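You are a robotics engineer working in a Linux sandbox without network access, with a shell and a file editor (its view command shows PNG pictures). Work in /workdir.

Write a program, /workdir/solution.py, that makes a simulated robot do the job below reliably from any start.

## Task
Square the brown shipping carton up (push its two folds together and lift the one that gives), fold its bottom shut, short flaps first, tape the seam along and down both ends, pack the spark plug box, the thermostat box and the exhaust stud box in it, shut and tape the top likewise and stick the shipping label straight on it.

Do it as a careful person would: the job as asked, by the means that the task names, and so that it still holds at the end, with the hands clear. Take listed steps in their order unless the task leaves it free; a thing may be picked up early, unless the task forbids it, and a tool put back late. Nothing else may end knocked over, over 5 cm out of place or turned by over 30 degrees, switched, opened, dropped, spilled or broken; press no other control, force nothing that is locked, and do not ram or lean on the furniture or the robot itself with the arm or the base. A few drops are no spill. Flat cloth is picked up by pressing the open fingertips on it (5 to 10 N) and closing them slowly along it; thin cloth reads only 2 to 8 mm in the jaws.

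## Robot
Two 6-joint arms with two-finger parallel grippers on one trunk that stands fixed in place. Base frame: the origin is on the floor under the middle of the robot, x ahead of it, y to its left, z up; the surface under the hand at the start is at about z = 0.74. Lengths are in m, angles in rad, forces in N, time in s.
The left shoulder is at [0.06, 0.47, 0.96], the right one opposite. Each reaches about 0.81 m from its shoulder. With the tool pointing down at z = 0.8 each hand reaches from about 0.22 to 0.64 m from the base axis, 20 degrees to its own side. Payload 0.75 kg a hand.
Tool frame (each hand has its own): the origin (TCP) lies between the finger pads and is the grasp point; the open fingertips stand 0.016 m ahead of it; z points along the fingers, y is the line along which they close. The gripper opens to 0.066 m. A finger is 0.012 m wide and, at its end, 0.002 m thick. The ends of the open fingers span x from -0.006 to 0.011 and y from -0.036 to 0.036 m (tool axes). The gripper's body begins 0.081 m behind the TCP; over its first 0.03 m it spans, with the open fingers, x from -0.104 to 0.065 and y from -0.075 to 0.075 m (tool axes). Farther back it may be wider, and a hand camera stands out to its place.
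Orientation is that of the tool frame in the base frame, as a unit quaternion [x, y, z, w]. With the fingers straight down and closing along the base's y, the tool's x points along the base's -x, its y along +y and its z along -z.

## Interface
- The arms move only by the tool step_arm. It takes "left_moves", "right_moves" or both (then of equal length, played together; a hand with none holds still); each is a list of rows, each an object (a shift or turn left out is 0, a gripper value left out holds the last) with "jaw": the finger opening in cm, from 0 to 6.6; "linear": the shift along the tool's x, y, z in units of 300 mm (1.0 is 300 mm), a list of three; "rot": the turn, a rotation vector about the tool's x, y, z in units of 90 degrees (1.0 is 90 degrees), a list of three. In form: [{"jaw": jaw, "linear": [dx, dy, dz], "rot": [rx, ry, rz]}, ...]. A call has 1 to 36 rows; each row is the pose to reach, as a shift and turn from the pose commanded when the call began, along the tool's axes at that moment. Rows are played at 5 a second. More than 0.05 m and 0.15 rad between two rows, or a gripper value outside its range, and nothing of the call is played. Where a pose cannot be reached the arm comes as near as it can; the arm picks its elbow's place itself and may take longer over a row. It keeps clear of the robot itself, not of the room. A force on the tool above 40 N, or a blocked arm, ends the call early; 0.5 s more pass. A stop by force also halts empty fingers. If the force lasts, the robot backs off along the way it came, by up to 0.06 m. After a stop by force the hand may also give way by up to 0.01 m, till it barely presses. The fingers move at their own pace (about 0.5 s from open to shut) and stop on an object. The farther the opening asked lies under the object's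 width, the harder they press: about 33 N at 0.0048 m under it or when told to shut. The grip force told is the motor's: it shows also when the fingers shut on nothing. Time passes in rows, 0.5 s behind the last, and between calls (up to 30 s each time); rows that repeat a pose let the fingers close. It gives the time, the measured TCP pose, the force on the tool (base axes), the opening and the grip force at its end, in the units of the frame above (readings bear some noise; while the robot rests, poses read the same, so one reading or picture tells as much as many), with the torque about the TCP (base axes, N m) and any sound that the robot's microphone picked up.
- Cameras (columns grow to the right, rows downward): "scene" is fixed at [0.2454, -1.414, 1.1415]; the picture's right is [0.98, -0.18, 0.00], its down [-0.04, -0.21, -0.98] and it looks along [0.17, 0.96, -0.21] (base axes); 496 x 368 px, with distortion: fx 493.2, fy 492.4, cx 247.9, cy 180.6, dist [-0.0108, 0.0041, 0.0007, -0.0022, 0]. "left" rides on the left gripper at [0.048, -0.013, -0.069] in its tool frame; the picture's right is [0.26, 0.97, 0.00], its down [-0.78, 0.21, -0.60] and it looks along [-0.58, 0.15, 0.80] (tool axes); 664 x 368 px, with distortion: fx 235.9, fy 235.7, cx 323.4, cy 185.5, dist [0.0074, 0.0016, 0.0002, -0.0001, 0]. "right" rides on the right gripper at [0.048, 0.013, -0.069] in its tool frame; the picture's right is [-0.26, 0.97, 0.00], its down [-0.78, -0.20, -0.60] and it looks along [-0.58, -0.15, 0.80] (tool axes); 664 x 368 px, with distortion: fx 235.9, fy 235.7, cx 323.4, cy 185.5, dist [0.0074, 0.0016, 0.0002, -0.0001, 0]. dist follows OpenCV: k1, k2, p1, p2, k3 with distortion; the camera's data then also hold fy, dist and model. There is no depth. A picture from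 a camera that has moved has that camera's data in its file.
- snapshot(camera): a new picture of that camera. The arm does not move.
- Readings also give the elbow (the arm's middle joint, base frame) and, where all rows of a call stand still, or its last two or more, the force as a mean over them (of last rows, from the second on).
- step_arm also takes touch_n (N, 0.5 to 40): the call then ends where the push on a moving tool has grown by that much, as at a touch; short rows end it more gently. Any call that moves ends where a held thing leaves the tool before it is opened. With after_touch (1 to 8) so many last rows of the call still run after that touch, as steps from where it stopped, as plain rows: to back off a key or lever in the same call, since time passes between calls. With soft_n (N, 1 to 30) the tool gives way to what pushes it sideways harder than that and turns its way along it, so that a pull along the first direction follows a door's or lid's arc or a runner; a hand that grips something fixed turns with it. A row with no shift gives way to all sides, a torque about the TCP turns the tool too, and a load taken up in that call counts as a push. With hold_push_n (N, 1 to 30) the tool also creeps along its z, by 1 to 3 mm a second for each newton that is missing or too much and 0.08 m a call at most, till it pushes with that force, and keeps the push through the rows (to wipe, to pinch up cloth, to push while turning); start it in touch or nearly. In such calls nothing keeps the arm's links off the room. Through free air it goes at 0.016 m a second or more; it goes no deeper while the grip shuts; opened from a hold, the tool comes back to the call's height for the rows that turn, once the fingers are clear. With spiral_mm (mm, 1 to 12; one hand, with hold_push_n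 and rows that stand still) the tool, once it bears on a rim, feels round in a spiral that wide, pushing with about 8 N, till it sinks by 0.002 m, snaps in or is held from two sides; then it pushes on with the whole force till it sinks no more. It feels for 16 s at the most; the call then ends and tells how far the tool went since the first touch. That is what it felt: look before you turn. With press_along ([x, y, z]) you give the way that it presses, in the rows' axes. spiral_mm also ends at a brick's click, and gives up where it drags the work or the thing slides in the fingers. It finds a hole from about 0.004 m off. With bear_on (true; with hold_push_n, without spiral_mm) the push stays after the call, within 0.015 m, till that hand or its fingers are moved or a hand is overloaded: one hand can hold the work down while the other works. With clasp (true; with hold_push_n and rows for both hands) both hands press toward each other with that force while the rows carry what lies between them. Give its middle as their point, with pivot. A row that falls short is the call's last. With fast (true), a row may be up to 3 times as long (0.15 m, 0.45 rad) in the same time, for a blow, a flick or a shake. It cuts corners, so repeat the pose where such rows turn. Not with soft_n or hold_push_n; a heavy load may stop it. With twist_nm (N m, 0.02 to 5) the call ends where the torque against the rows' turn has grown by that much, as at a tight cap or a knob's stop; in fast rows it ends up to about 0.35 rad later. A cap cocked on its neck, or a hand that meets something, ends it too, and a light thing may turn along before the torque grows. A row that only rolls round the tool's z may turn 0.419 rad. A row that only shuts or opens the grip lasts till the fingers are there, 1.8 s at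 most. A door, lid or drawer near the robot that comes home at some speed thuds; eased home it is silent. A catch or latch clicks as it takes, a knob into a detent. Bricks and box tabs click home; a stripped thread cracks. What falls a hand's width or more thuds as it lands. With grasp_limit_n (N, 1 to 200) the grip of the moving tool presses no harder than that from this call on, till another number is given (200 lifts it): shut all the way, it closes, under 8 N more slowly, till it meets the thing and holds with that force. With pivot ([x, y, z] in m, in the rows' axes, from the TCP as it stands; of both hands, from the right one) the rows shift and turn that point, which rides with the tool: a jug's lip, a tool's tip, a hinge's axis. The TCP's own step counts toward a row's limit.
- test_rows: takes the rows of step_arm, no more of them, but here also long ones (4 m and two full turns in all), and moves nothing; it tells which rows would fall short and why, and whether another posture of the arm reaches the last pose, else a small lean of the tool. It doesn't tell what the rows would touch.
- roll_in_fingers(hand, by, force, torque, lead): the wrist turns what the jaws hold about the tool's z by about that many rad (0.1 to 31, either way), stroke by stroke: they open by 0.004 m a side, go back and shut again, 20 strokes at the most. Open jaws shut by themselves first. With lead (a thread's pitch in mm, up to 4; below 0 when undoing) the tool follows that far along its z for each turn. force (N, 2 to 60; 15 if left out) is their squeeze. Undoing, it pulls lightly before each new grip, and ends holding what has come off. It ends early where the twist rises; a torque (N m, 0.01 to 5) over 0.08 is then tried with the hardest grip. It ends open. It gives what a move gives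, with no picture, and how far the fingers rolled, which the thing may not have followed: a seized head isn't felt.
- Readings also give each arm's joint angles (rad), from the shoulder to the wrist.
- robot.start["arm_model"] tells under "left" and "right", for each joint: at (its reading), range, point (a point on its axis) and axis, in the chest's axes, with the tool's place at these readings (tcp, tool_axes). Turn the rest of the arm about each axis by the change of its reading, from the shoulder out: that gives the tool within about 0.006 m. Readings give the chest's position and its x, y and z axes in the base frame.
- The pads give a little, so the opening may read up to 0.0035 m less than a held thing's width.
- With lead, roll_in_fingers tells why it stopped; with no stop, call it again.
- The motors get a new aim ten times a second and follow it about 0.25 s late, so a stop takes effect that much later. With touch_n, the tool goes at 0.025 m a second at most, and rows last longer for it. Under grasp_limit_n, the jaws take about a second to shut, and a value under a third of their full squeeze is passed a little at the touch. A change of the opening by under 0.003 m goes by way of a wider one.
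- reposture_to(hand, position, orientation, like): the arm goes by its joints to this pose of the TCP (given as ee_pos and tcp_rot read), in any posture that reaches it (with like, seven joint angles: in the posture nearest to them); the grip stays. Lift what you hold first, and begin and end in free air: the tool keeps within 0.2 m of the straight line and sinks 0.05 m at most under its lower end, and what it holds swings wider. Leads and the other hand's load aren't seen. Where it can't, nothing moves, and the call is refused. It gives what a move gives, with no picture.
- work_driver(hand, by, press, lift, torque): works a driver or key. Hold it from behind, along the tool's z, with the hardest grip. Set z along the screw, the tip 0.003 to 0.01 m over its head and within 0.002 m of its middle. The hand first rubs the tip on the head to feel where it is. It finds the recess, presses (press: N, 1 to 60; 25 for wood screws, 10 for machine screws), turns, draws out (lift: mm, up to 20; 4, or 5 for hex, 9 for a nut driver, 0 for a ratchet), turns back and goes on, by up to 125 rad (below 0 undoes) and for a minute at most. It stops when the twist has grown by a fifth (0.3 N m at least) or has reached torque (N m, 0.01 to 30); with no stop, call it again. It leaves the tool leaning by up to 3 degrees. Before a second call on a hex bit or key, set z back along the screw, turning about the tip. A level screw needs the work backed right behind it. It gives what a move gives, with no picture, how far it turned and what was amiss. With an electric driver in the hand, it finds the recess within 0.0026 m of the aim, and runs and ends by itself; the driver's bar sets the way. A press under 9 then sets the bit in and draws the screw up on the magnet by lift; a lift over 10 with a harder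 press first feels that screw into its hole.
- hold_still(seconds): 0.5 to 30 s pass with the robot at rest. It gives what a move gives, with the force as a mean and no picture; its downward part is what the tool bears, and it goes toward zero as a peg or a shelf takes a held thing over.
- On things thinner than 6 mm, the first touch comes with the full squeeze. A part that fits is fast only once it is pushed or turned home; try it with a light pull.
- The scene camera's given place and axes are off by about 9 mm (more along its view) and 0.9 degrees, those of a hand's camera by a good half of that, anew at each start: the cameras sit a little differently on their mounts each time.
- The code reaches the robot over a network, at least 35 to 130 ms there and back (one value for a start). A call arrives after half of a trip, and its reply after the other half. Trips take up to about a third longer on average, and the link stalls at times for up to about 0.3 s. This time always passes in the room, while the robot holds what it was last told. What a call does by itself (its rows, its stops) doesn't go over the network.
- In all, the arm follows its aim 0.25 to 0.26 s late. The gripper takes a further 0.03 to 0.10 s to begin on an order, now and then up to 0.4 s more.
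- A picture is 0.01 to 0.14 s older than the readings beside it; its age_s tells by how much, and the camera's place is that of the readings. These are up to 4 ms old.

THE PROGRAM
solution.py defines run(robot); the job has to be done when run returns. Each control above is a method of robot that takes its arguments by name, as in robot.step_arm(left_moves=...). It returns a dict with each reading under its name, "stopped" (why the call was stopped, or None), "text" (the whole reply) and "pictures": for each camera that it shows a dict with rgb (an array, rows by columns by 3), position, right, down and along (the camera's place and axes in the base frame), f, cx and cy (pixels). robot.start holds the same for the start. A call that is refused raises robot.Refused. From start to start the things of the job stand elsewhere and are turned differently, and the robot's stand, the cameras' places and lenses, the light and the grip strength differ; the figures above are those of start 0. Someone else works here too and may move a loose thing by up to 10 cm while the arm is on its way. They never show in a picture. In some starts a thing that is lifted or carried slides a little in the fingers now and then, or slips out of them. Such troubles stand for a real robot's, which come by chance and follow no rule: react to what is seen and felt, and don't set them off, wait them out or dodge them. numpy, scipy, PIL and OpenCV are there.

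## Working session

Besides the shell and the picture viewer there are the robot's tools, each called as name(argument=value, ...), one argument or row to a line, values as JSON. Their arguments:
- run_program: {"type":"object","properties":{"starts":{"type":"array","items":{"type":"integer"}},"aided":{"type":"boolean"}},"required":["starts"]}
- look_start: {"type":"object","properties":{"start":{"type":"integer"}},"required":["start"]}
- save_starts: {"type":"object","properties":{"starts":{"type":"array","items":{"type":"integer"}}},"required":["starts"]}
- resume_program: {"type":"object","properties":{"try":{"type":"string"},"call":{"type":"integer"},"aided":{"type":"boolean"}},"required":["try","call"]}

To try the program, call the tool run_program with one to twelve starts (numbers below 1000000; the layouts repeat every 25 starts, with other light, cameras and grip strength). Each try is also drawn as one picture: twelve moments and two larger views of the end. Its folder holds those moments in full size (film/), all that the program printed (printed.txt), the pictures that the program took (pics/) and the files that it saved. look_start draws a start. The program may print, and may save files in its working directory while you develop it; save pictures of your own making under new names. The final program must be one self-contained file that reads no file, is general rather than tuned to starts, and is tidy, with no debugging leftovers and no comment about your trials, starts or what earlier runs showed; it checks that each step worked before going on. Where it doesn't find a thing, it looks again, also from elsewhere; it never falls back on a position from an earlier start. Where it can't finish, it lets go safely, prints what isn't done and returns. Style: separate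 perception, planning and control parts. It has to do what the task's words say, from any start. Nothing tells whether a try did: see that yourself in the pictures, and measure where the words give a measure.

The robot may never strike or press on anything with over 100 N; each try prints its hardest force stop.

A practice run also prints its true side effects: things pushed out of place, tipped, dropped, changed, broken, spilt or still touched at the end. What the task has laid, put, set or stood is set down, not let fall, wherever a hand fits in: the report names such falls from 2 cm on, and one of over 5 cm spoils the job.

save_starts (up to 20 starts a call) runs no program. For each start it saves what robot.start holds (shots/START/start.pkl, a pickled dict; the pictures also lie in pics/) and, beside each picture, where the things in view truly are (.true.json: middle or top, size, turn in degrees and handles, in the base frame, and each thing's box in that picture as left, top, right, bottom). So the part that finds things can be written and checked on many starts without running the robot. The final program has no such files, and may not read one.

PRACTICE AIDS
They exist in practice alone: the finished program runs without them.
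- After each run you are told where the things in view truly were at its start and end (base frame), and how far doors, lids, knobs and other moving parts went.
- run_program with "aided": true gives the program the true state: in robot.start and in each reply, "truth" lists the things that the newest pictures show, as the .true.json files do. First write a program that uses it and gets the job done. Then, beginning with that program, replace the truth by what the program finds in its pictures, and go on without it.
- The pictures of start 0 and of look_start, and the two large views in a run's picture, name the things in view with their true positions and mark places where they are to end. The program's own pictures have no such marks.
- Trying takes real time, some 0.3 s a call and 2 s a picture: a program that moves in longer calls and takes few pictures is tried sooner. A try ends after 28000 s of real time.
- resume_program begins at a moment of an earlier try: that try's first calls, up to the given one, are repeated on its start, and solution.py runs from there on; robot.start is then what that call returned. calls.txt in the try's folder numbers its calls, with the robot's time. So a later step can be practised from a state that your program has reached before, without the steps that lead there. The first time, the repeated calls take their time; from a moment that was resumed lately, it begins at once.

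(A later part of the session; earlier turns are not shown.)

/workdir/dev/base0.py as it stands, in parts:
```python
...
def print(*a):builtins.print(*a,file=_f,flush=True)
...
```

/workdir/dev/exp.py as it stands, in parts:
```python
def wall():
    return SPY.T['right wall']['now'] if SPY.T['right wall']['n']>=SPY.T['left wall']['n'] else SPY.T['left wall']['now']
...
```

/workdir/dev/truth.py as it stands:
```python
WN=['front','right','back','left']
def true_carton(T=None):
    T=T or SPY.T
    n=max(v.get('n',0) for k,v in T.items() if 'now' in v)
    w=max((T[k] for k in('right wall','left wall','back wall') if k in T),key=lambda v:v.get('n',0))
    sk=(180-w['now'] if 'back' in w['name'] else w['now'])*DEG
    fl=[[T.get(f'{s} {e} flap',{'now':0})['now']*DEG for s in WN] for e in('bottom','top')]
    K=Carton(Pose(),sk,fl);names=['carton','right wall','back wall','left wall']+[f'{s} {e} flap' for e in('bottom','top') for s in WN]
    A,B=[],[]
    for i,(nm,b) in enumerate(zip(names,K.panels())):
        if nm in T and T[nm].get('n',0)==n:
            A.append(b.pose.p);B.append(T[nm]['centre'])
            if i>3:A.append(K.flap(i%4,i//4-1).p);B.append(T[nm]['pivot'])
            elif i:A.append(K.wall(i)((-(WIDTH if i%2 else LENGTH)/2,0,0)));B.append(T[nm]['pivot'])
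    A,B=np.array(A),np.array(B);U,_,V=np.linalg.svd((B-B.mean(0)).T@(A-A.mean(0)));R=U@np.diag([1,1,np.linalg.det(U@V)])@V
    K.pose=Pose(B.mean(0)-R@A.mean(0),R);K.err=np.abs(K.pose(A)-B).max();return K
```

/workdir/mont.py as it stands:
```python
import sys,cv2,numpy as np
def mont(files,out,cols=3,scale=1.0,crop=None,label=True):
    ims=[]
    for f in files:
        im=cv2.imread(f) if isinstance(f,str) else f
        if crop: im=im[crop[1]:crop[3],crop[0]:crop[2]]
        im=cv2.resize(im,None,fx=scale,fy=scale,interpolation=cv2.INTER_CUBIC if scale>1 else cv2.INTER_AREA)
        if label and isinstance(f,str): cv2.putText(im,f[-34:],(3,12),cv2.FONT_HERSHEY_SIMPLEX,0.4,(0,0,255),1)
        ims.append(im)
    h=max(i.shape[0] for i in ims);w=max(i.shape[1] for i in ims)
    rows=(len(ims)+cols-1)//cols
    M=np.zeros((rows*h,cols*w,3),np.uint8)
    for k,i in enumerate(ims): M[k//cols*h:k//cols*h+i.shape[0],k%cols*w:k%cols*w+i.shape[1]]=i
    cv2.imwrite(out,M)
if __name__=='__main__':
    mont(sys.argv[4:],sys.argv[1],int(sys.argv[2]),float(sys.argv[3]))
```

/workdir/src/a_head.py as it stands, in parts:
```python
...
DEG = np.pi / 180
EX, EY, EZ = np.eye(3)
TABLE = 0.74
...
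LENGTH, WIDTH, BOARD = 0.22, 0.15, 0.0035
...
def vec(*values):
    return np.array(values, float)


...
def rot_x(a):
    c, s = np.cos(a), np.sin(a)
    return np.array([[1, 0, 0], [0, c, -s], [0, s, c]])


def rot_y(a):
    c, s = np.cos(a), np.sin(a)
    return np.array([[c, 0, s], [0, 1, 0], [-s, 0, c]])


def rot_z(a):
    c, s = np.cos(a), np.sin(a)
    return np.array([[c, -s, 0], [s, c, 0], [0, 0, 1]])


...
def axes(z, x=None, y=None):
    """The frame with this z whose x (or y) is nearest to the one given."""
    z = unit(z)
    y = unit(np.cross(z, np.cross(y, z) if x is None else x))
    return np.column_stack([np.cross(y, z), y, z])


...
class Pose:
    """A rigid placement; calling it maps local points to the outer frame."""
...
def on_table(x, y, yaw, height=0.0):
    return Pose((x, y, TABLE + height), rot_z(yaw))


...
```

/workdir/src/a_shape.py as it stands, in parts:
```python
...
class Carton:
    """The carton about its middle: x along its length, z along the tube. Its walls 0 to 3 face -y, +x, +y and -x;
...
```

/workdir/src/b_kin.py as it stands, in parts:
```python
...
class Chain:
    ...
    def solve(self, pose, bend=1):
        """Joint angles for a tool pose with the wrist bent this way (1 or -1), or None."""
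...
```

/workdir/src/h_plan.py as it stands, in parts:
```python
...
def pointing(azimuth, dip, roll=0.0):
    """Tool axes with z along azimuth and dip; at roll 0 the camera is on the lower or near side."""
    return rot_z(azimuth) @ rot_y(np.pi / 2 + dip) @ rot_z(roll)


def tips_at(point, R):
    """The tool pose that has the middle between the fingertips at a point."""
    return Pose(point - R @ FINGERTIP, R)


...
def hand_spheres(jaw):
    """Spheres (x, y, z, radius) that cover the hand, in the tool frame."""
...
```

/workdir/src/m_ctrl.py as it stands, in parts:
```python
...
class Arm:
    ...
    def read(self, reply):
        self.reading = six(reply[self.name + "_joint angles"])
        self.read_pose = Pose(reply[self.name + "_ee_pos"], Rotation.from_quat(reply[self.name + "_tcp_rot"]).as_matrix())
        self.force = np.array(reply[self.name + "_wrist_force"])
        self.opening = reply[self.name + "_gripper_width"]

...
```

```bash
cd /workdir && cat > dev/t8.py <<'E'
exec(open('/workdir/dev/lib.py').read())
def marg(ch,poses,bends=(1,-1)):
    best=(-99,'none')
    for b in bends:
        w=[ch.solve(p,b) for p in poses]
        if any(q is None for q in w):continue
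        w=np.array(w)/DEG
        if len(w)>1 and np.abs(np.diff(w,axis=0)).max()>60:continue
        m={'q2':w[:,2].min()-55,'q4':np.abs(w[:,4]).min()-8,'lim':min((w-ch.low/DEG).min(),(ch.high/DEG-w).min())}
        k=min(m,key=m.get);best=max(best,(round(m[k]),k+'+-'[int(w[0,4]<0)]))
    return best
if __name__=='__main__':
 for roll,dip in((0,57),(0,63),(180,57),(180,45)):
  GRIP=tips_at(vec(-.168,.035,-.023),pointing(0,dip*DEG,roll*DEG));print('roll',roll,dip)
  for H in(.181,.1085):
   for x in(.35,.40,.45):
    o=[]
    for y in(.05,0,-.05,-.10,-.14,-.18,-.22):
      b=[]
      for yaw in range(-110,30,3):
        S=on_table(x,y,yaw*DEG,H)
        g=lambda x,z,l:S@Pose((x,0,z),axes(-EY,-EZ)@rot_z(l*DEG))@GRIP
        T=[g(*p) for p in((.135,-.062,8),(.1,-.062,5),(.1,-.02,8),(.1,.016,12),(.04,-.006,20),(0,-.006,25),(-.04,-.006,30),(-.124,0,45),(-.102,-.06,50))]
        b.append((marg(RC,T),yaw))
      m=max(b);ok=[a for k,a in b if k[0]>=0]
      o.append('%d: %d%s@%d%s'%(y*100,*m[0],m[1],'[%d,%d]'%(min(ok),max(ok)) if ok else ''))
    print(H,x,' | '.join(o))
E
python3 dev/t8.py
```

```text
roll 0 57
0.181 0.35 5: -99none@28 | 0: -21q2-@-44 | -5: -9q2-@-50 | -10: 1q4-@-53[-56,-53] | -14: 7q2+@19[-62,22] | -18: 7q4-@-68[-71,28] | -22: 9q4+@-74[-80,28]
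0.181 0.4 5: -99none@28 | 0: -99none@28 | -5: -21q2-@-53 | -10: 0q2-@-56[-56,-56] | -14: 2q4-@-62[-62,-62] | -18: 5q2+@10[-71,13] | -22: 6q2+@13[-77,16]
0.181 0.45 5: -99none@28 | 0: -99none@28 | -5: -99none@28 | -10: -13q2-@-59 | -14: -9q2-@-65 | -18: 2q4-@-68[-68,-68] | -22: 2q4-@-74[-74,-74]
0.1085 0.35 5: -99none@28 | 0: -7q2-@-44 | -5: -2q4-@-50 | -10: 6lim+@19[-59,22] | -14: 7q4-@-65[-68,28] | -18: 9q4-@-71[-77,28] | -22: 12q2+@-80[-86,28]
0.1085 0.4 5: -99none@28 | 0: -19q2-@-47 | -5: -7q2-@-53 | -10: 0q4-@-59[-59,-59] | -14: 8lim+@10[-65,16] | -18: 4q4-@-71[-74,19] | -22: 8q2-@-80[-83,25]
0.1085 0.45 5: -99none@28 | 0: -99none@28 | -5: -10q2-@-53 | -10: -11q2-@-62 | -14: -2q4-@-65 | -18: 4lim+@1[-71,4] | -22: 5lim+@1[-80,7]
roll 0 63
0.181 0.35 5: -99none@28 | 0: -6q2-@-44 | -5: -1q2+@13 | -10: 6q2+@16[-59,19] | -14: 7lim+@19[-68,25] | -18: 8q4-@-71[-77,28] | -22: 12q2+@-80[-86,28]
0.181 0.4 5: -99none@28 | 0: -16q2-@-47 | -5: -6q2-@-53 | -10: 0q2+@7[7,7] | -14: 6q2+@7[-68,10] | -18: 9lim+@7[-74,13] | -22: 8q2-@-80[-83,19]
0.181 0.45 5: -99none@28 | 0: -99none@28 | -5: -21q2-@-56 | -10: -6q4-@-59 | -14: -1q2+@-2 | -18: 4q2+@-2[-5,-2] | -22: 7q2+@-2[-80,1]
0.1085 0.35 5: -99none@28 | 0: -1q4-@-44 | -5: 4q2-@-53[-53,16] | -10: 10q4-@-59[-62,25] | -14: 13q4-@-65[-71,28] | -18: 15q4-@-71[-80,28] | -22: 17lim+@-80[-89,28]
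0.1085 0.4 5: -99none@28 | 0: -16q2-@-50 | -5: 1q4-@-53[-53,-53] | -10: 4q4-@-59[-62,10] | -14: 8q4-@-65[-71,16] | -18: 12q2-@-74[-77,19] | -22: 16q2-@-80[-86,25]
0.1085 0.45 5: -99none@28 | 0: -99none@28 | -5: -8q2-@-56 | -10: 1q2-@-62[-62,-59] | -14: 4q2-@-68[-68,1] | -18: 7q2-@-74[-77,4] | -22: 10q2-@-80[-83,7]
roll 180 57
0.181 0.35 5: 14q2+@-23[-26,-8] | 0: 14q4+@-26[-35,-8] | -5: 12q4+@-29[-44,-11] | -10: 13q4+@-35[-53,-14] | -14: 13q4+@-38[-62,22] | -18: 13q4+@-41[-71,28] | -22: 13q4+@-44[-80,22]
0.181 0.4 5: 5q2+@-26[-29,-23] | 0: 16q4+@-29[-35,-14] | -5: 14q4+@-35[-44,-17] | -10: 13q4+@-38[-53,-17] | -14: 12q4+@-41[-62,-20] | -18: 13q4+@-47[-68,13] | -22: 13q4+@-50[-77,16]
0.181 0.45 5: -9q2+@-29 | 0: 8q2+@-32[-35,-23] | -5: 16q4+@-38[-44,-20] | -10: 14q4+@-41[-53,-23] | -14: 12q4+@-44[-59,-26] | -18: 13q4+@-50[-68,-29] | -22: 12q4+@-53[-74,-32]
0.1085 0.35 5: 7q4+@-26[-32,-11] | 0: -1q4+@-35 | -5: -2q4-@-50 | -10: 7lim-@19[-59,22] | -14: 5q2-@-65[-65,28] | -18: 8q4-@-71[-74,-65] | -22: 10q2+@-80[-83,28]
0.1085 0.4 5: 9q2+@-29[-32,-14] | 0: 4q4+@-29[-38,-23] | -5: -1q4+@-29 | -10: -1q4-@-59 | -14: 8lim-@10[-65,13] | -18: 4q4-@-71[-74,19] | -22: 6q2-@-80[-80,25]
0.1085 0.45 5: 6q2+@-29[-32,-26] | 0: 8q4+@-35[-38,-23] | -5: 3q4+@-35[-44,-32] | -10: -1q4+@-50 | -14: -2q4-@-65 | -18: 5q2-@1[-71,4] | -22: 6lim-@-2[-77,7]
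roll 180 45
0.181 0.35 5: -6q2+@-20 | 0: 12q2+@-23[-29,-8] | -5: 24q2+@-26[-35,-2] | -10: 29q4+@-29[-44,-5] | -14: 29q4+@-32[-53,-8] | -18: 29q4+@-35[-62,25] | -22: 29q4+@-38[-68,28]
0.181 0.4 5: -19q2+@-26 | 0: 1q2+@-26[-29,-26] | -5: 15q2+@-29[-35,-11] | -10: 25q2+@-32[-44,-8] | -14: 29q4+@-35[-53,-11] | -18: 28q4+@-38[-59,-14] | -22: 29q4+@-44[-68,13]
0.181 0.45 5: -99none@28 | 0: -12q2+@-32 | -5: 5q2+@-35[-35,-29] | -10: 16q2+@-38[-44,-20] | -14: 24q2+@-41[-50,-17] | -18: 29q4+@-44[-59,-20] | -22: 29q4+@-47[-65,-23]
0.1085 0.35 5: 11q2+@-20[-23,-11] | 0: 21q4+@-23[-32,-2] | -5: 18q4+@-26[-41,-5] | -10: 16q4+@-29[-50,-5] | -14: 16q4+@-35[-56,-8] | -18: 16q4+@-38[-65,-11] | -22: 16q4+@-41[-74,-14]
0.1085 0.4 5: -1q2+@-23 | 0: 16q2+@-26[-32,-14] | -5: 20q4+@-32[-41,-8] | -10: 18q4+@-35[-50,-11] | -14: 17q4+@-38[-56,-14] | -18: 16q4+@-41[-65,-17] | -22: 16q4+@-47[-74,25]
0.1085 0.45 5: -14q2+@-29 | 0: 4q2+@-29[-32,-26] | -5: 17q2+@-32[-41,-17] | -10: 20q4+@-38[-50,-17] | -14: 18q4+@-41[-56,-20] | -18: 17q4+@-44[-62,-23] | -22: 17q4+@-50[-71,-26]
```

```bash
cd /workdir && cat > dev/t9.py <<'E'
exec(open('/workdir/dev/t8.py').read().split("if __name__")[0])
def hand(K,k,rho,tau,v=-.015,gap=0):
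    W=K.wall(k);R=W.R@axes(EY,x=-EZ)@rot_z(rho)@rot_y(tau)
    return tips_at(W((0,-BOARD-gap,v)),R)
for ch,k in((LC,3),(RC,1)):
  for d in(1,-1):
    o=[]
    for rho in range(-180,180,15):
      for t0 in(-30,0,30):
       for tm in(-20,0,20):
        for t1 in(-30,30):
          P=[]
          for (x,y,yaw,h,a,t) in[(.37,-.17,-69,.127,0,t0),(.37,-.11,-80,.18,0,t0)]+[(.37,-.05,-90,.22,a,np.interp(a,[0,90,180],[t0,tm,t1])) for a in range(0,181,30)]+[(.36,.01,-90,.13,180,t1),(.36,.01,-90,.054,180,t1)]:
            K=Carton(on_table(x,y,yaw*DEG,h)@Pose(R=rot_x(d*a*DEG)));P.append(hand(K,k,rho*DEG,t*DEG))
          S=hand_spheres(.06);low=min((p(S[:,:3])[:,2]-S[:,3]).min() for p in P)-TABLE
          m=marg(ch,P)
          if m[0]>0 and low>.015:o.append((m,rho,t0,tm,t1,round(low*1e3)))
    print(ch.name,d,sorted(o)[::-1][:9])
E
python3 dev/t9.py | tr -d "',"
```

```text
left 1 [((25 lim+) 150 -30 0 30 50) ((25 lim+) 150 -30 -20 30 50) ((24 lim-) -30 30 20 -30 32) ((23 lim-) -120 -30 0 30 24) ((21 lim+) 150 -30 20 30 50) ((20 lim-) -30 30 0 -30 32) ((20 lim+) 135 -30 20 30 38) ((20 lim+) 135 -30 0 30 38) ((20 lim+) 135 -30 -20 30 38)]
left -1 [((24 lim-) 150 -30 20 30 50) ((24 lim+) -30 30 20 -30 32) ((24 lim+) -30 30 0 -30 32) ((24 lim+) -30 30 -20 -30 32) ((23 lim-) 60 30 20 -30 25) ((23 lim-) 60 30 0 -30 25) ((20 lim-) 150 -30 0 30 50) ((20 lim-) 135 -30 20 30 38) ((19 lim+) -45 30 20 -30 34)]
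right 1 [((25 lim+) -165 -30 0 30 55) ((25 lim+) -165 -30 -20 30 55) ((22 lim+) -165 -30 20 30 55) ((21 lim+) -150 -30 0 30 50) ((21 lim+) -150 -30 -20 30 50) ((20 lim+) -180 -30 20 30 59) ((20 lim+) -180 -30 0 30 59) ((20 lim+) -180 -30 -20 30 59) ((19 lim+) -150 -30 20 30 50)]
right -1 [((29 lim+) 0 30 0 -30 31) ((27 lim+) 0 30 -20 -30 31) ((26 lim+) 15 30 0 -30 32) ((26 lim+) 15 30 -20 -30 32) ((26 lim+) 0 30 20 -30 31) ((22 lim+) 15 30 20 -30 32) ((21 lim+) 30 30 0 -30 32) ((21 lim+) 30 30 -20 -30 32) ((20 lim+) 30 30 20 -30 32)]
```

```bash
cd /workdir && cat src/c_view.py src/d_calib.py src/e_things.py
```

```text
# =============================================================================
# Perception: pictures, colours and edges
# =============================================================================

# Log colour ratios (red/green, blue/green) beside the table's: hue, its tolerance, least and most strength.
COLOURS = {"card": (-52, 17, 0.17, 0.43), "tape": (-55, 16, 0.47, 1.6), "red": (-2, 16, 0.45, 2.0),
           "yellow": (-84, 10, 0.55, 2.5), "green": (-155, 22, 0.3, 2.0), "blue": (134, 14, 0.42, 2.0)}


def square(size):
    return np.ones((size, size), np.uint8)


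def opened(mask, size):
    return cv2.morphologyEx(mask.astype(np.uint8), cv2.MORPH_OPEN, square(size)) > 0


def closed(mask, size):
    return cv2.morphologyEx(mask.astype(np.uint8), cv2.MORPH_CLOSE, square(size)) > 0


def grown(mask, size):
    return cv2.dilate(mask.astype(np.uint8), square(size)) > 0


def sample(image, pixels):
    """Interpolated values at pixels (..., 2); 0 outside the picture."""
    grid = np.clip(pixels, -9, 9999).astype(np.float32).reshape(len(pixels), -1, 2)
    values = cv2.remap(np.asarray(image, np.float32), grid, None, cv2.INTER_LINEAR)
    return values.reshape(pixels.shape[:-1] + image.shape[2:])


class View:
    """A hand camera's picture with the joint readings that place it."""

    def __init__(self, picture, chain, reading):
        self.chain, self.reading = chain, reading
        self.rgb = cv2.GaussianBlur(picture["rgb"].astype(np.float32), (0, 0), 0.7)
        self.focal = vec(picture["f"], picture.get("fy", picture["f"]))
        self.centre = vec(picture["cx"], picture["cy"])
        self.dist = np.array(picture.get("dist", np.zeros(5)), float)
        self.size = vec(*self.rgb.shape[1::-1])
        self.log = np.log(self.rgb + 6)
        if chain.white is None:
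            chain.white = self._table_colour()

    @property
    def pose(self):
        return self.chain.camera(self.reading)

    def project(self, points, pose=None):
        X = (pose or self.pose).local(points)
        depth = np.maximum(X[..., 2], 1e-3)
        x, y = np.clip(X[..., 0] / depth, -30, 30), np.clip(X[..., 1] / depth, -30, 30)
        k1, k2, p1, p2, _ = self.dist
        r = np.minimum(x * x + y * y, 4.0)
        gain = 1 + k1 * r + k2 * r * r + 2 * p1 * y + 2 * p2 * x
        return np.stack([x * gain + p2 * r, y * gain + p1 * r], -1) * self.focal + self.centre

    def rays(self, pixels):
        K = np.array([[self.focal[0], 0, self.centre[0]], [0, self.focal[1], self.centre[1]], [0, 0, 1]])
        flat = cv2.undistortPoints(np.array(pixels, float).reshape(-1, 1, 2), K, self.dist)[:, 0]
        return np.column_stack([flat, np.ones(len(flat))]) @ self.pose.R.T

    def on_plane(self, pixels, point, normal=EZ):
        rays, eye = self.rays(pixels), self.pose.p
        return eye + rays * ((point - eye) @ normal / (rays @ normal))[:, None]

    def shows(self, pixels, border=3):
        return ((pixels > border) & (pixels < self.size - 1 - border)).all(-1)

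    def _table_colour(self):
        """The colour ratios of the bright surface straight below the camera."""
        x, y = np.meshgrid(np.arange(0.3, 0.62, 0.005), self.pose.p[1] + np.arange(-0.35, 0.35, 0.005))
        pixels = self.project(np.stack([x, y, 0 * x + TABLE], -1))
        values = sample(self.log, pixels)[self.shows(pixels)]
        low, high = np.percentile(values[:, 1], [75, 95])
        red, green, blue = values[(values[:, 1] >= low) & (values[:, 1] <= high)].T
        return vec(np.median(red - green), np.median(blue - green))

    def chroma(self):
        ratios = self.log[..., [0, 2]] - self.log[..., [1]] - self.chain.white.astype(np.float32)
        return cv2.GaussianBlur(ratios, (0, 0), 0.8)

    def mask(self, colour):
        hue, tolerance, least, most = COLOURS[colour]
        a, b = np.moveaxis(self.chroma(), -1, 0)
        strength = np.hypot(a, b)
        return ((np.abs(wrap(np.arctan2(b, a) - hue * DEG)) < tolerance * DEG) & (strength > least)
                & (strength < most) & (self.rgb.max(2) > 45))

    def robot_mask(self):
        """Wide, dark and colourless patches: the robot's own parts."""
        grey = np.linalg.norm(cv2.GaussianBlur(self.chroma(), (0, 0), 1.5) - vec(-0.04, 0.12), axis=2) < 0.17
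        dark = opened(grey & (self.rgb[..., 1] < 0.42 * np.percentile(self.rgb[..., 1], 90)), 7)
        return grown(dark, 7)

    def normals(self, points, tangents, pose=None):
        """Pixels of edge points and the unit normals to the right of the edges' run."""
        pixels = self.project(points, pose)
        run = self.project(points + 1e-3 * tangents, pose) - pixels
        run /= np.linalg.norm(run, axis=1, keepdims=True) + 1e-9
        return pixels, np.column_stack([run[:, 1], -run[:, 0]])


def edge_points(segments, spacing):
    """Points along segments, with the segments' directions."""
    points, tangents = [], []
    for a, b in np.array(segments, float):
        count = max(2, int(np.linalg.norm(b - a) / spacing))
        points.append(a + np.outer((np.arange(count) + 0.5) / count, b - a))
        tangents.append(np.tile(unit(b - a), (count, 1)))
    return np.vstack(points), np.vstack(tangents)


def find_steps(image, pixels, normals, reach):
    """Along each normal, the place within reach where the image rises most, and that rise."""
    spans = (2, 4) if reach < 8 else (4, 8, 12)
    offsets = np.arange(-reach - 3, reach + 3.1, 0.25)
    profile = sample(image, pixels[:, None] + normals[:, None] * offsets[:, None])
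    end = len(offsets) - 12
    rise = np.mean([profile[:, 12 + k:end + k] - profile[:, 12 - k:end - k] for k in spans], 0)
    best = (rise * (1 - 0.25 * np.abs(offsets[12:end]) / reach)).argmax(1)
    return pixels + normals * offsets[12 + best][:, None], rise[np.arange(len(best)), best]


def robust_fit(misfit, start, expected, spread, scale):
    """Parameters that minimise a misfit with outliers, each held near its expected value."""
    def residuals(x):
        e = misfit(x) / scale
        return np.concatenate([np.sign(e) * np.sqrt(np.log1p(e * e)) * 0.5, (x - expected) / spread])
    return least_squares(residuals, start, x_scale=spread, max_nfev=12).x


class TopView:
    """Pictures laid onto a level plane, as a map whose rows run along x and columns along y."""

    def __init__(self, height, cell=0.004, x=(0.1, 0.9), y=(-0.9, 0.7)):
        self.cell = cell
        gx, gy = np.meshgrid(np.arange(*x, cell), np.arange(*y, cell), indexing="ij")
        self.points = np.stack([gx, gy, 0 * gx + TABLE + height], -1)

    def votes(self, views, mask_of):
        """+1 where the views that see a cell all show the mask there, -1 where none does, 0 unseen."""
        total, seen = 0.0, 0.0
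        for view in views:
            pixels = view.project(self.points)
            clear = sample(~view.robot_mask(), pixels)
            total = total + clear * (2 * sample(mask_of(view), pixels) - 1)
            seen = seen + clear
        return (total / np.maximum(seen, 1)).astype(np.float32)

    def best(self, votes, weight_of, radius, yaws):
        """The place where a pattern, given as a weight of its own x and y, fits best, and the fit (to 1)."""
        cells = int(radius / self.cell)
        dx, dy = np.mgrid[-cells:cells + 1, -cells:cells + 1] * self.cell
        found = []
        for yaw in yaws:
            c, s = np.cos(yaw), np.sin(yaw)
            pattern = weight_of(c * dx + s * dy, c * dy - s * dx).astype(np.float32)
            fit = cv2.filter2D(votes, -1, pattern / np.abs(pattern).sum(), borderType=cv2.BORDER_CONSTANT)
            at = np.unravel_index(fit.argmax(), fit.shape)
            found.append((float(fit[at]), *self.points[at][:2], yaw))
        fit, *place = max(found)
        return vec(*place), fit


def framed(x, y, half_x, half_y, rim):
    """Weight 1 in a rectangle and -1 in a rim round it."""
    inner = (np.abs(x) < half_x) & (np.abs(y) < half_y)
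    return 2.0 * inner - ((np.abs(x) < half_x + rim) & (np.abs(y) < half_y + rim))


# =============================================================================
# Perception: the flat carton, and the arms' calibration on it
# =============================================================================
# The flat carton's frame: origin in its middle on the table, x from the low fold to the raised one.

FLAT_HALF = (LENGTH + WIDTH) / 2
FLAT_TOP = 2 * BOARD + WIDTH * np.sin(2 * DEG)
ERROR_SPREAD = np.concatenate([vec(0.7, 0.4, 0.4, 2, 2, 3) * DEG, [0.004, 0.004, 0.006], [0.005] * 3])


def flat_outline():
    """Edge points of the flat carton's upper layer, their directions, and which of them line a slot."""
    low, high, crease = -FLAT_HALF, FLAT_HALF, WIDTH - FLAT_HALF
    short, long = SHORT_CREASE + FLAP, LONG_CREASE + FLAP
    runs = [[(low + 0.001, 0), (low + 0.001, 0.045)], [(high - 0.001, 0.049), (high - 0.001, 0)],
            [(low + SLOT, 0.05), (low + SLOT, short), (crease - SLOT, short), (crease - SLOT, 0.056)],
            [(crease + SLOT, 0.056), (crease + SLOT, long), (high - SLOT, long), (high - SLOT, 0.054)]]
    runs += [[(x, -y) for x, y in run[::-1]] for run in runs]
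    runs = [[(x, y, np.interp(x, [low, crease], [2 * BOARD, FLAT_TOP])) for x, y in run] for run in runs]
    points, tangents = edge_points([pair for run in runs for pair in zip(run, run[1:])], 0.007)
    return points, tangents, (np.abs(points[:, 0] - crease) < 0.004) & (np.abs(tangents[:, 1]) > 0.9)


def finger_outline():
    """Edge points of the open fingers that the hand's camera sees against the room, in the tool frame."""
    sides = [[(-0.0186, 0.0368, -0.039), (-0.0017, 0.0328, 0.014)], [(0.0004, 0.0327, 0.016), (0.007, 0.0327, 0.016)]]
    sides += [[(x, -y, z) for x, y, z in side[::-1]] for side in sides]
    parts = [edge_points([side], spacing) for side, spacing in zip(sides, [0.003, 0.0008] * 2)]
    return np.vstack([p for p, _ in parts]), np.vstack([t for _, t in parts])


def find_flat_carton(views):
    """The flat carton's rough x, y and yaw, or None."""
    top = TopView(0.01, cell=0.005)
    place, fit = top.best(top.votes(views, lambda view: view.mask("card")),
                          lambda x, y: framed(x, y, FLAT_HALF, 0.125, 0.025), 0.26, np.arange(-180, 0, 3) * DEG)
    return place if fit > 0.55 else None


class Matches:
    """Model points with the edges found for them in one view."""

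    def __init__(self, view, points, pixels, normals):
        self.view, self.points, self.pixels, self.normals = view, points, pixels, normals

    def misfit(self, camera):
        """Distances in pixels, for a camera pose given in the points' frame."""
        return ((self.view.project(self.points, camera) - self.pixels) * self.normals).sum(1)


def match_flat_carton(view, carton):
    """Follow the flat carton's outline in one view, from a rough pose; None if too little of it shows."""
    points, tangents, slot = flat_outline()
    camera = carton.inverse() @ view.pose
    card, hidden = view.mask("card"), view.robot_mask()
    x, y = np.meshgrid(np.arange(-0.21, 0.211, 0.01), np.arange(-0.15, 0.151, 0.01))
    grid, weight = np.stack([x, y, 0 * x + 0.01], -1), framed(x, y, FLAT_HALF, 0.125, 1)
    votes = cv2.blur((2.0 * card - 1).astype(np.float32) * ~hidden, (5, 5))
    tries = [Pose((dx, dy, 0), rot_z(turn)) @ camera for dx in np.arange(-0.04, 0.041, 0.008)
             for dy in np.arange(-0.04, 0.041, 0.008) for turn in np.arange(-8, 9, 4) * DEG]
    camera = max(tries, key=lambda c: (sample(votes, view.project(grid, c)) * weight).sum())
    inside = view.project(grid[weight > 0], camera)
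    inside = inside[sample(card, inside) > 0.9]
    if len(inside) < 300:
        return None
    colour = np.median(sample(view.rgb, inside), 0)
    unlike = np.minimum(np.linalg.norm(view.rgb - colour, axis=2) / np.linalg.norm(colour), 0.4)
    for reach in (20, 12, 7, 4, 3):
        pixels, normals = view.normals(points, tangents, camera)
        pixels, rise = find_steps(unlike, pixels, normals, reach)
        good = (rise > 0.08) & view.shows(pixels, 5) & (sample(hidden, pixels) == 0) & (~slot | (reach < 5))
        found = Matches(view, points[good], pixels[good], normals[good])
        e = robust_fit(lambda e: found.misfit(Pose(e[:3], rot(e[3:])) @ camera), np.zeros(6), 0,
                       vec(0.01, 0.01, 0.005, 0.02, 0.02, 0.03), max(0.5, reach / 6))
        camera = Pose(e[:3], rot(e[3:])) @ camera
    return found if (np.abs(found.misfit(camera)) < 1).sum() > 75 else None


def match_fingers(views):
    """Find the open fingers' outline, which is all that stays dark in these views of one camera."""
    view, chain = views[0], views[0].chain
    points, tangents = finger_outline()
    bright = np.mean([v.rgb[..., 1] for v in views], 0)
    shifts = np.mgrid[-15:16:1.5, -12:13:1.5, -21:22:1.5].reshape(3, -1).T * 1e-3
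    nominal = CAMERA_MOUNT[chain.name]
    _, normals = view.normals(points, tangents, nominal)
    pixels, level = view.project(points - shifts[:, None], nominal), np.log(bright + 20)
    contrast = (sample(level, pixels + 3 * normals) - sample(level, pixels - 3 * normals)) * view.shows(pixels, 5)
    errors = np.concatenate([np.zeros(6), shifts[contrast.sum(1).argmax()], np.zeros(3)])
    for reach in (6, 3):
        pixels, normals = view.normals(points, tangents, chain.mount(errors))
        pixels, rise = find_steps(bright, pixels, normals, reach)
        good = (rise > 5) & view.shows(pixels, 7)
        found = Matches(view, points[good], pixels[good], normals[good])
        errors = robust_fit(lambda e: found.misfit(chain.mount(e)), errors, 0, ERROR_SPREAD, 0.5)
    return found


class Calibration:
    """Fits both arms' joint and camera errors, and the flat carton's places, to all outlines seen."""

    def __init__(self, chains):
        self.chains = chains
        self.places = []
        self.outlines = []
        self.fingers = []

    @property
    def carton(self):
        return on_table(*self.places[-1])

    def add(self, view):
        found = match_flat_carton(view, self.carton)
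        if found:
            self.outlines.append((found, len(self.places) - 1))
        return bool(found)

    def solve(self):
        """Update errors and places; gives for each outline the share of its points that fit."""
        def misfits(x):
            errors = {chain: x[12 * i:12 * i + 12] for i, chain in enumerate(self.chains)}
            cartons = [on_table(*place).inverse() for place in x[24:].reshape(-1, 3)]
            return ([m.misfit(cartons[k] @ m.view.chain.camera(m.view.reading, errors[m.view.chain]))
                     for m, k in self.outlines]
                    + [m.misfit(m.view.chain.mount(errors[m.view.chain])) for m in self.fingers])

        x = np.concatenate([chain.errors for chain in self.chains] + self.places)
        expected = np.concatenate([np.zeros(24)] + self.places)
        spread = np.concatenate([ERROR_SPREAD] * 2 + [vec(0.05, 0.05, 0.2)] * len(self.places))
        for scale in (6.0, 1.5, 0.8):
            x = robust_fit(lambda x: np.concatenate(misfits(x)), x, expected, spread, scale)
        for i, chain in enumerate(self.chains):
            chain.errors = x[12 * i:12 * i + 12]
        self.places = list(x[24:].reshape(-1, 3))
        return np.array([np.mean(np.abs(e) < 1.5) for e in misfits(x)[:len(self.outlines)]])


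# =============================================================================
# Perception: the goods
# =============================================================================

GOODS = {"spark plug box": ("yellow", vec(0.048, 0.092, 0.04)), "thermostat box": ("green", vec(0.056, 0.07, 0.04)),
         "exhaust stud box": ("blue", vec(0.045, 0.075, 0.03))}
COMPASS = np.array([direction(a)[:2] for a in np.arange(0, 360, 10) * DEG])


def standing(place, size):
    return Block(on_table(*place, size[2] / 2), size)


class Silhouette:
    """How far a convex patch extends in each direction of a picture, where nothing cuts it off."""

    def __init__(self, view, mask, hidden):
        self.view, self.camera = view, view.pose
        pixels = cv2.convexHull(cv2.findNonZero(mask.astype(np.uint8)))[:, 0].astype(float)
        ends = pixels[(pixels @ COMPASS.T).argmax(0)]
        self.extent = (ends * COMPASS).sum(1)
        self.whole = view.shows(ends, 2) & (sample(hidden, ends) == 0)
        self.middle = ends.mean(0)

    def misfit(self, points):
        beyond = (self.view.project(points, self.camera) @ COMPASS.T).max(0) - self.extent
        return np.where(self.whole, beyond, np.minimum(beyond, 0))


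def patch(view, mask, height, span, least):
    """The largest piece of a mask that lies on the table, with the pieces within span of it; None if small."""
    count, labels, stats, middles = cv2.connectedComponentsWithStats(opened(mask, 3).astype(np.uint8))
    if count < 2:
        return None
    places = view.on_plane(middles[1:], (TABLE + height) * EZ)
    depth = view.pose.local(places)[:, 2]
    area = stats[1:, cv2.CC_STAT_AREA] * (depth / view.focal[0]) ** 2
    area *= (depth > 0) & (depth < 0.7) & (places[:, 0] > 0.12) & (places[:, 0] < 0.9)
    near = (np.linalg.norm(places - places[area.argmax()], axis=1) < span) & (area > 0.08 * area.max())
    return np.isin(labels, 1 + np.flatnonzero(near)) if area[near].sum() > least else None


def fit_silhouettes(silhouettes, points_at, starts):
    """The x, y and yaw at which a convex thing fills its silhouettes best, and the mean misfit in pixels."""
    def misfit(place):
        return np.concatenate([s.misfit(points_at(place)) for s in silhouettes])
    fits = [least_squares(misfit, start, loss="soft_l1", x_scale=(0.01, 0.01, 0.2), max_nfev=15) for start in starts]
    best = min(fits, key=lambda fit: fit.cost)
    return best.x, np.abs(best.fun).sum() / max(1, sum(s.whole.sum() for s in silhouettes))


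def find_goods(name, views):
    """One of the small boxes as a Block, on whichever face it lies, or None."""
    colour, size = GOODS[name]
    silhouettes = []
    for view in views:
        mask = patch(view, view.mask(colour), size[2] * 0.7, size[1], 0.0008)
        if mask is not None:
            others = np.any([view.mask(c) for c in COLOURS if c != colour], 0)
            silhouettes.append(Silhouette(view, mask, grown(view.robot_mask() | opened(others, 5), 7)))
    silhouettes = [s for s in silhouettes if s.whole.mean() > 0.6]
    if not silhouettes:
        return None
    x, y, _ = np.median([s.view.on_plane([s.middle], (TABLE + 0.02) * EZ)[0] for s in silhouettes], 0)
    found = []
    for handicap, lying in ((0, size), (0.25, size[[2, 1, 0]]), (0.25, size[[2, 0, 1]])):
        place, misfit = fit_silhouettes(silhouettes, lambda place: standing(place, lying).corners,
                                        [(x, y, yaw) for yaw in np.arange(4) * 45 * DEG])
        found.append((misfit + handicap, standing(place, lying)))
    misfit, block = min(found, key=lambda f: f[0])
    block.misfit = misfit, len(silhouettes)
    return block if misfit < 2.5 else None
```

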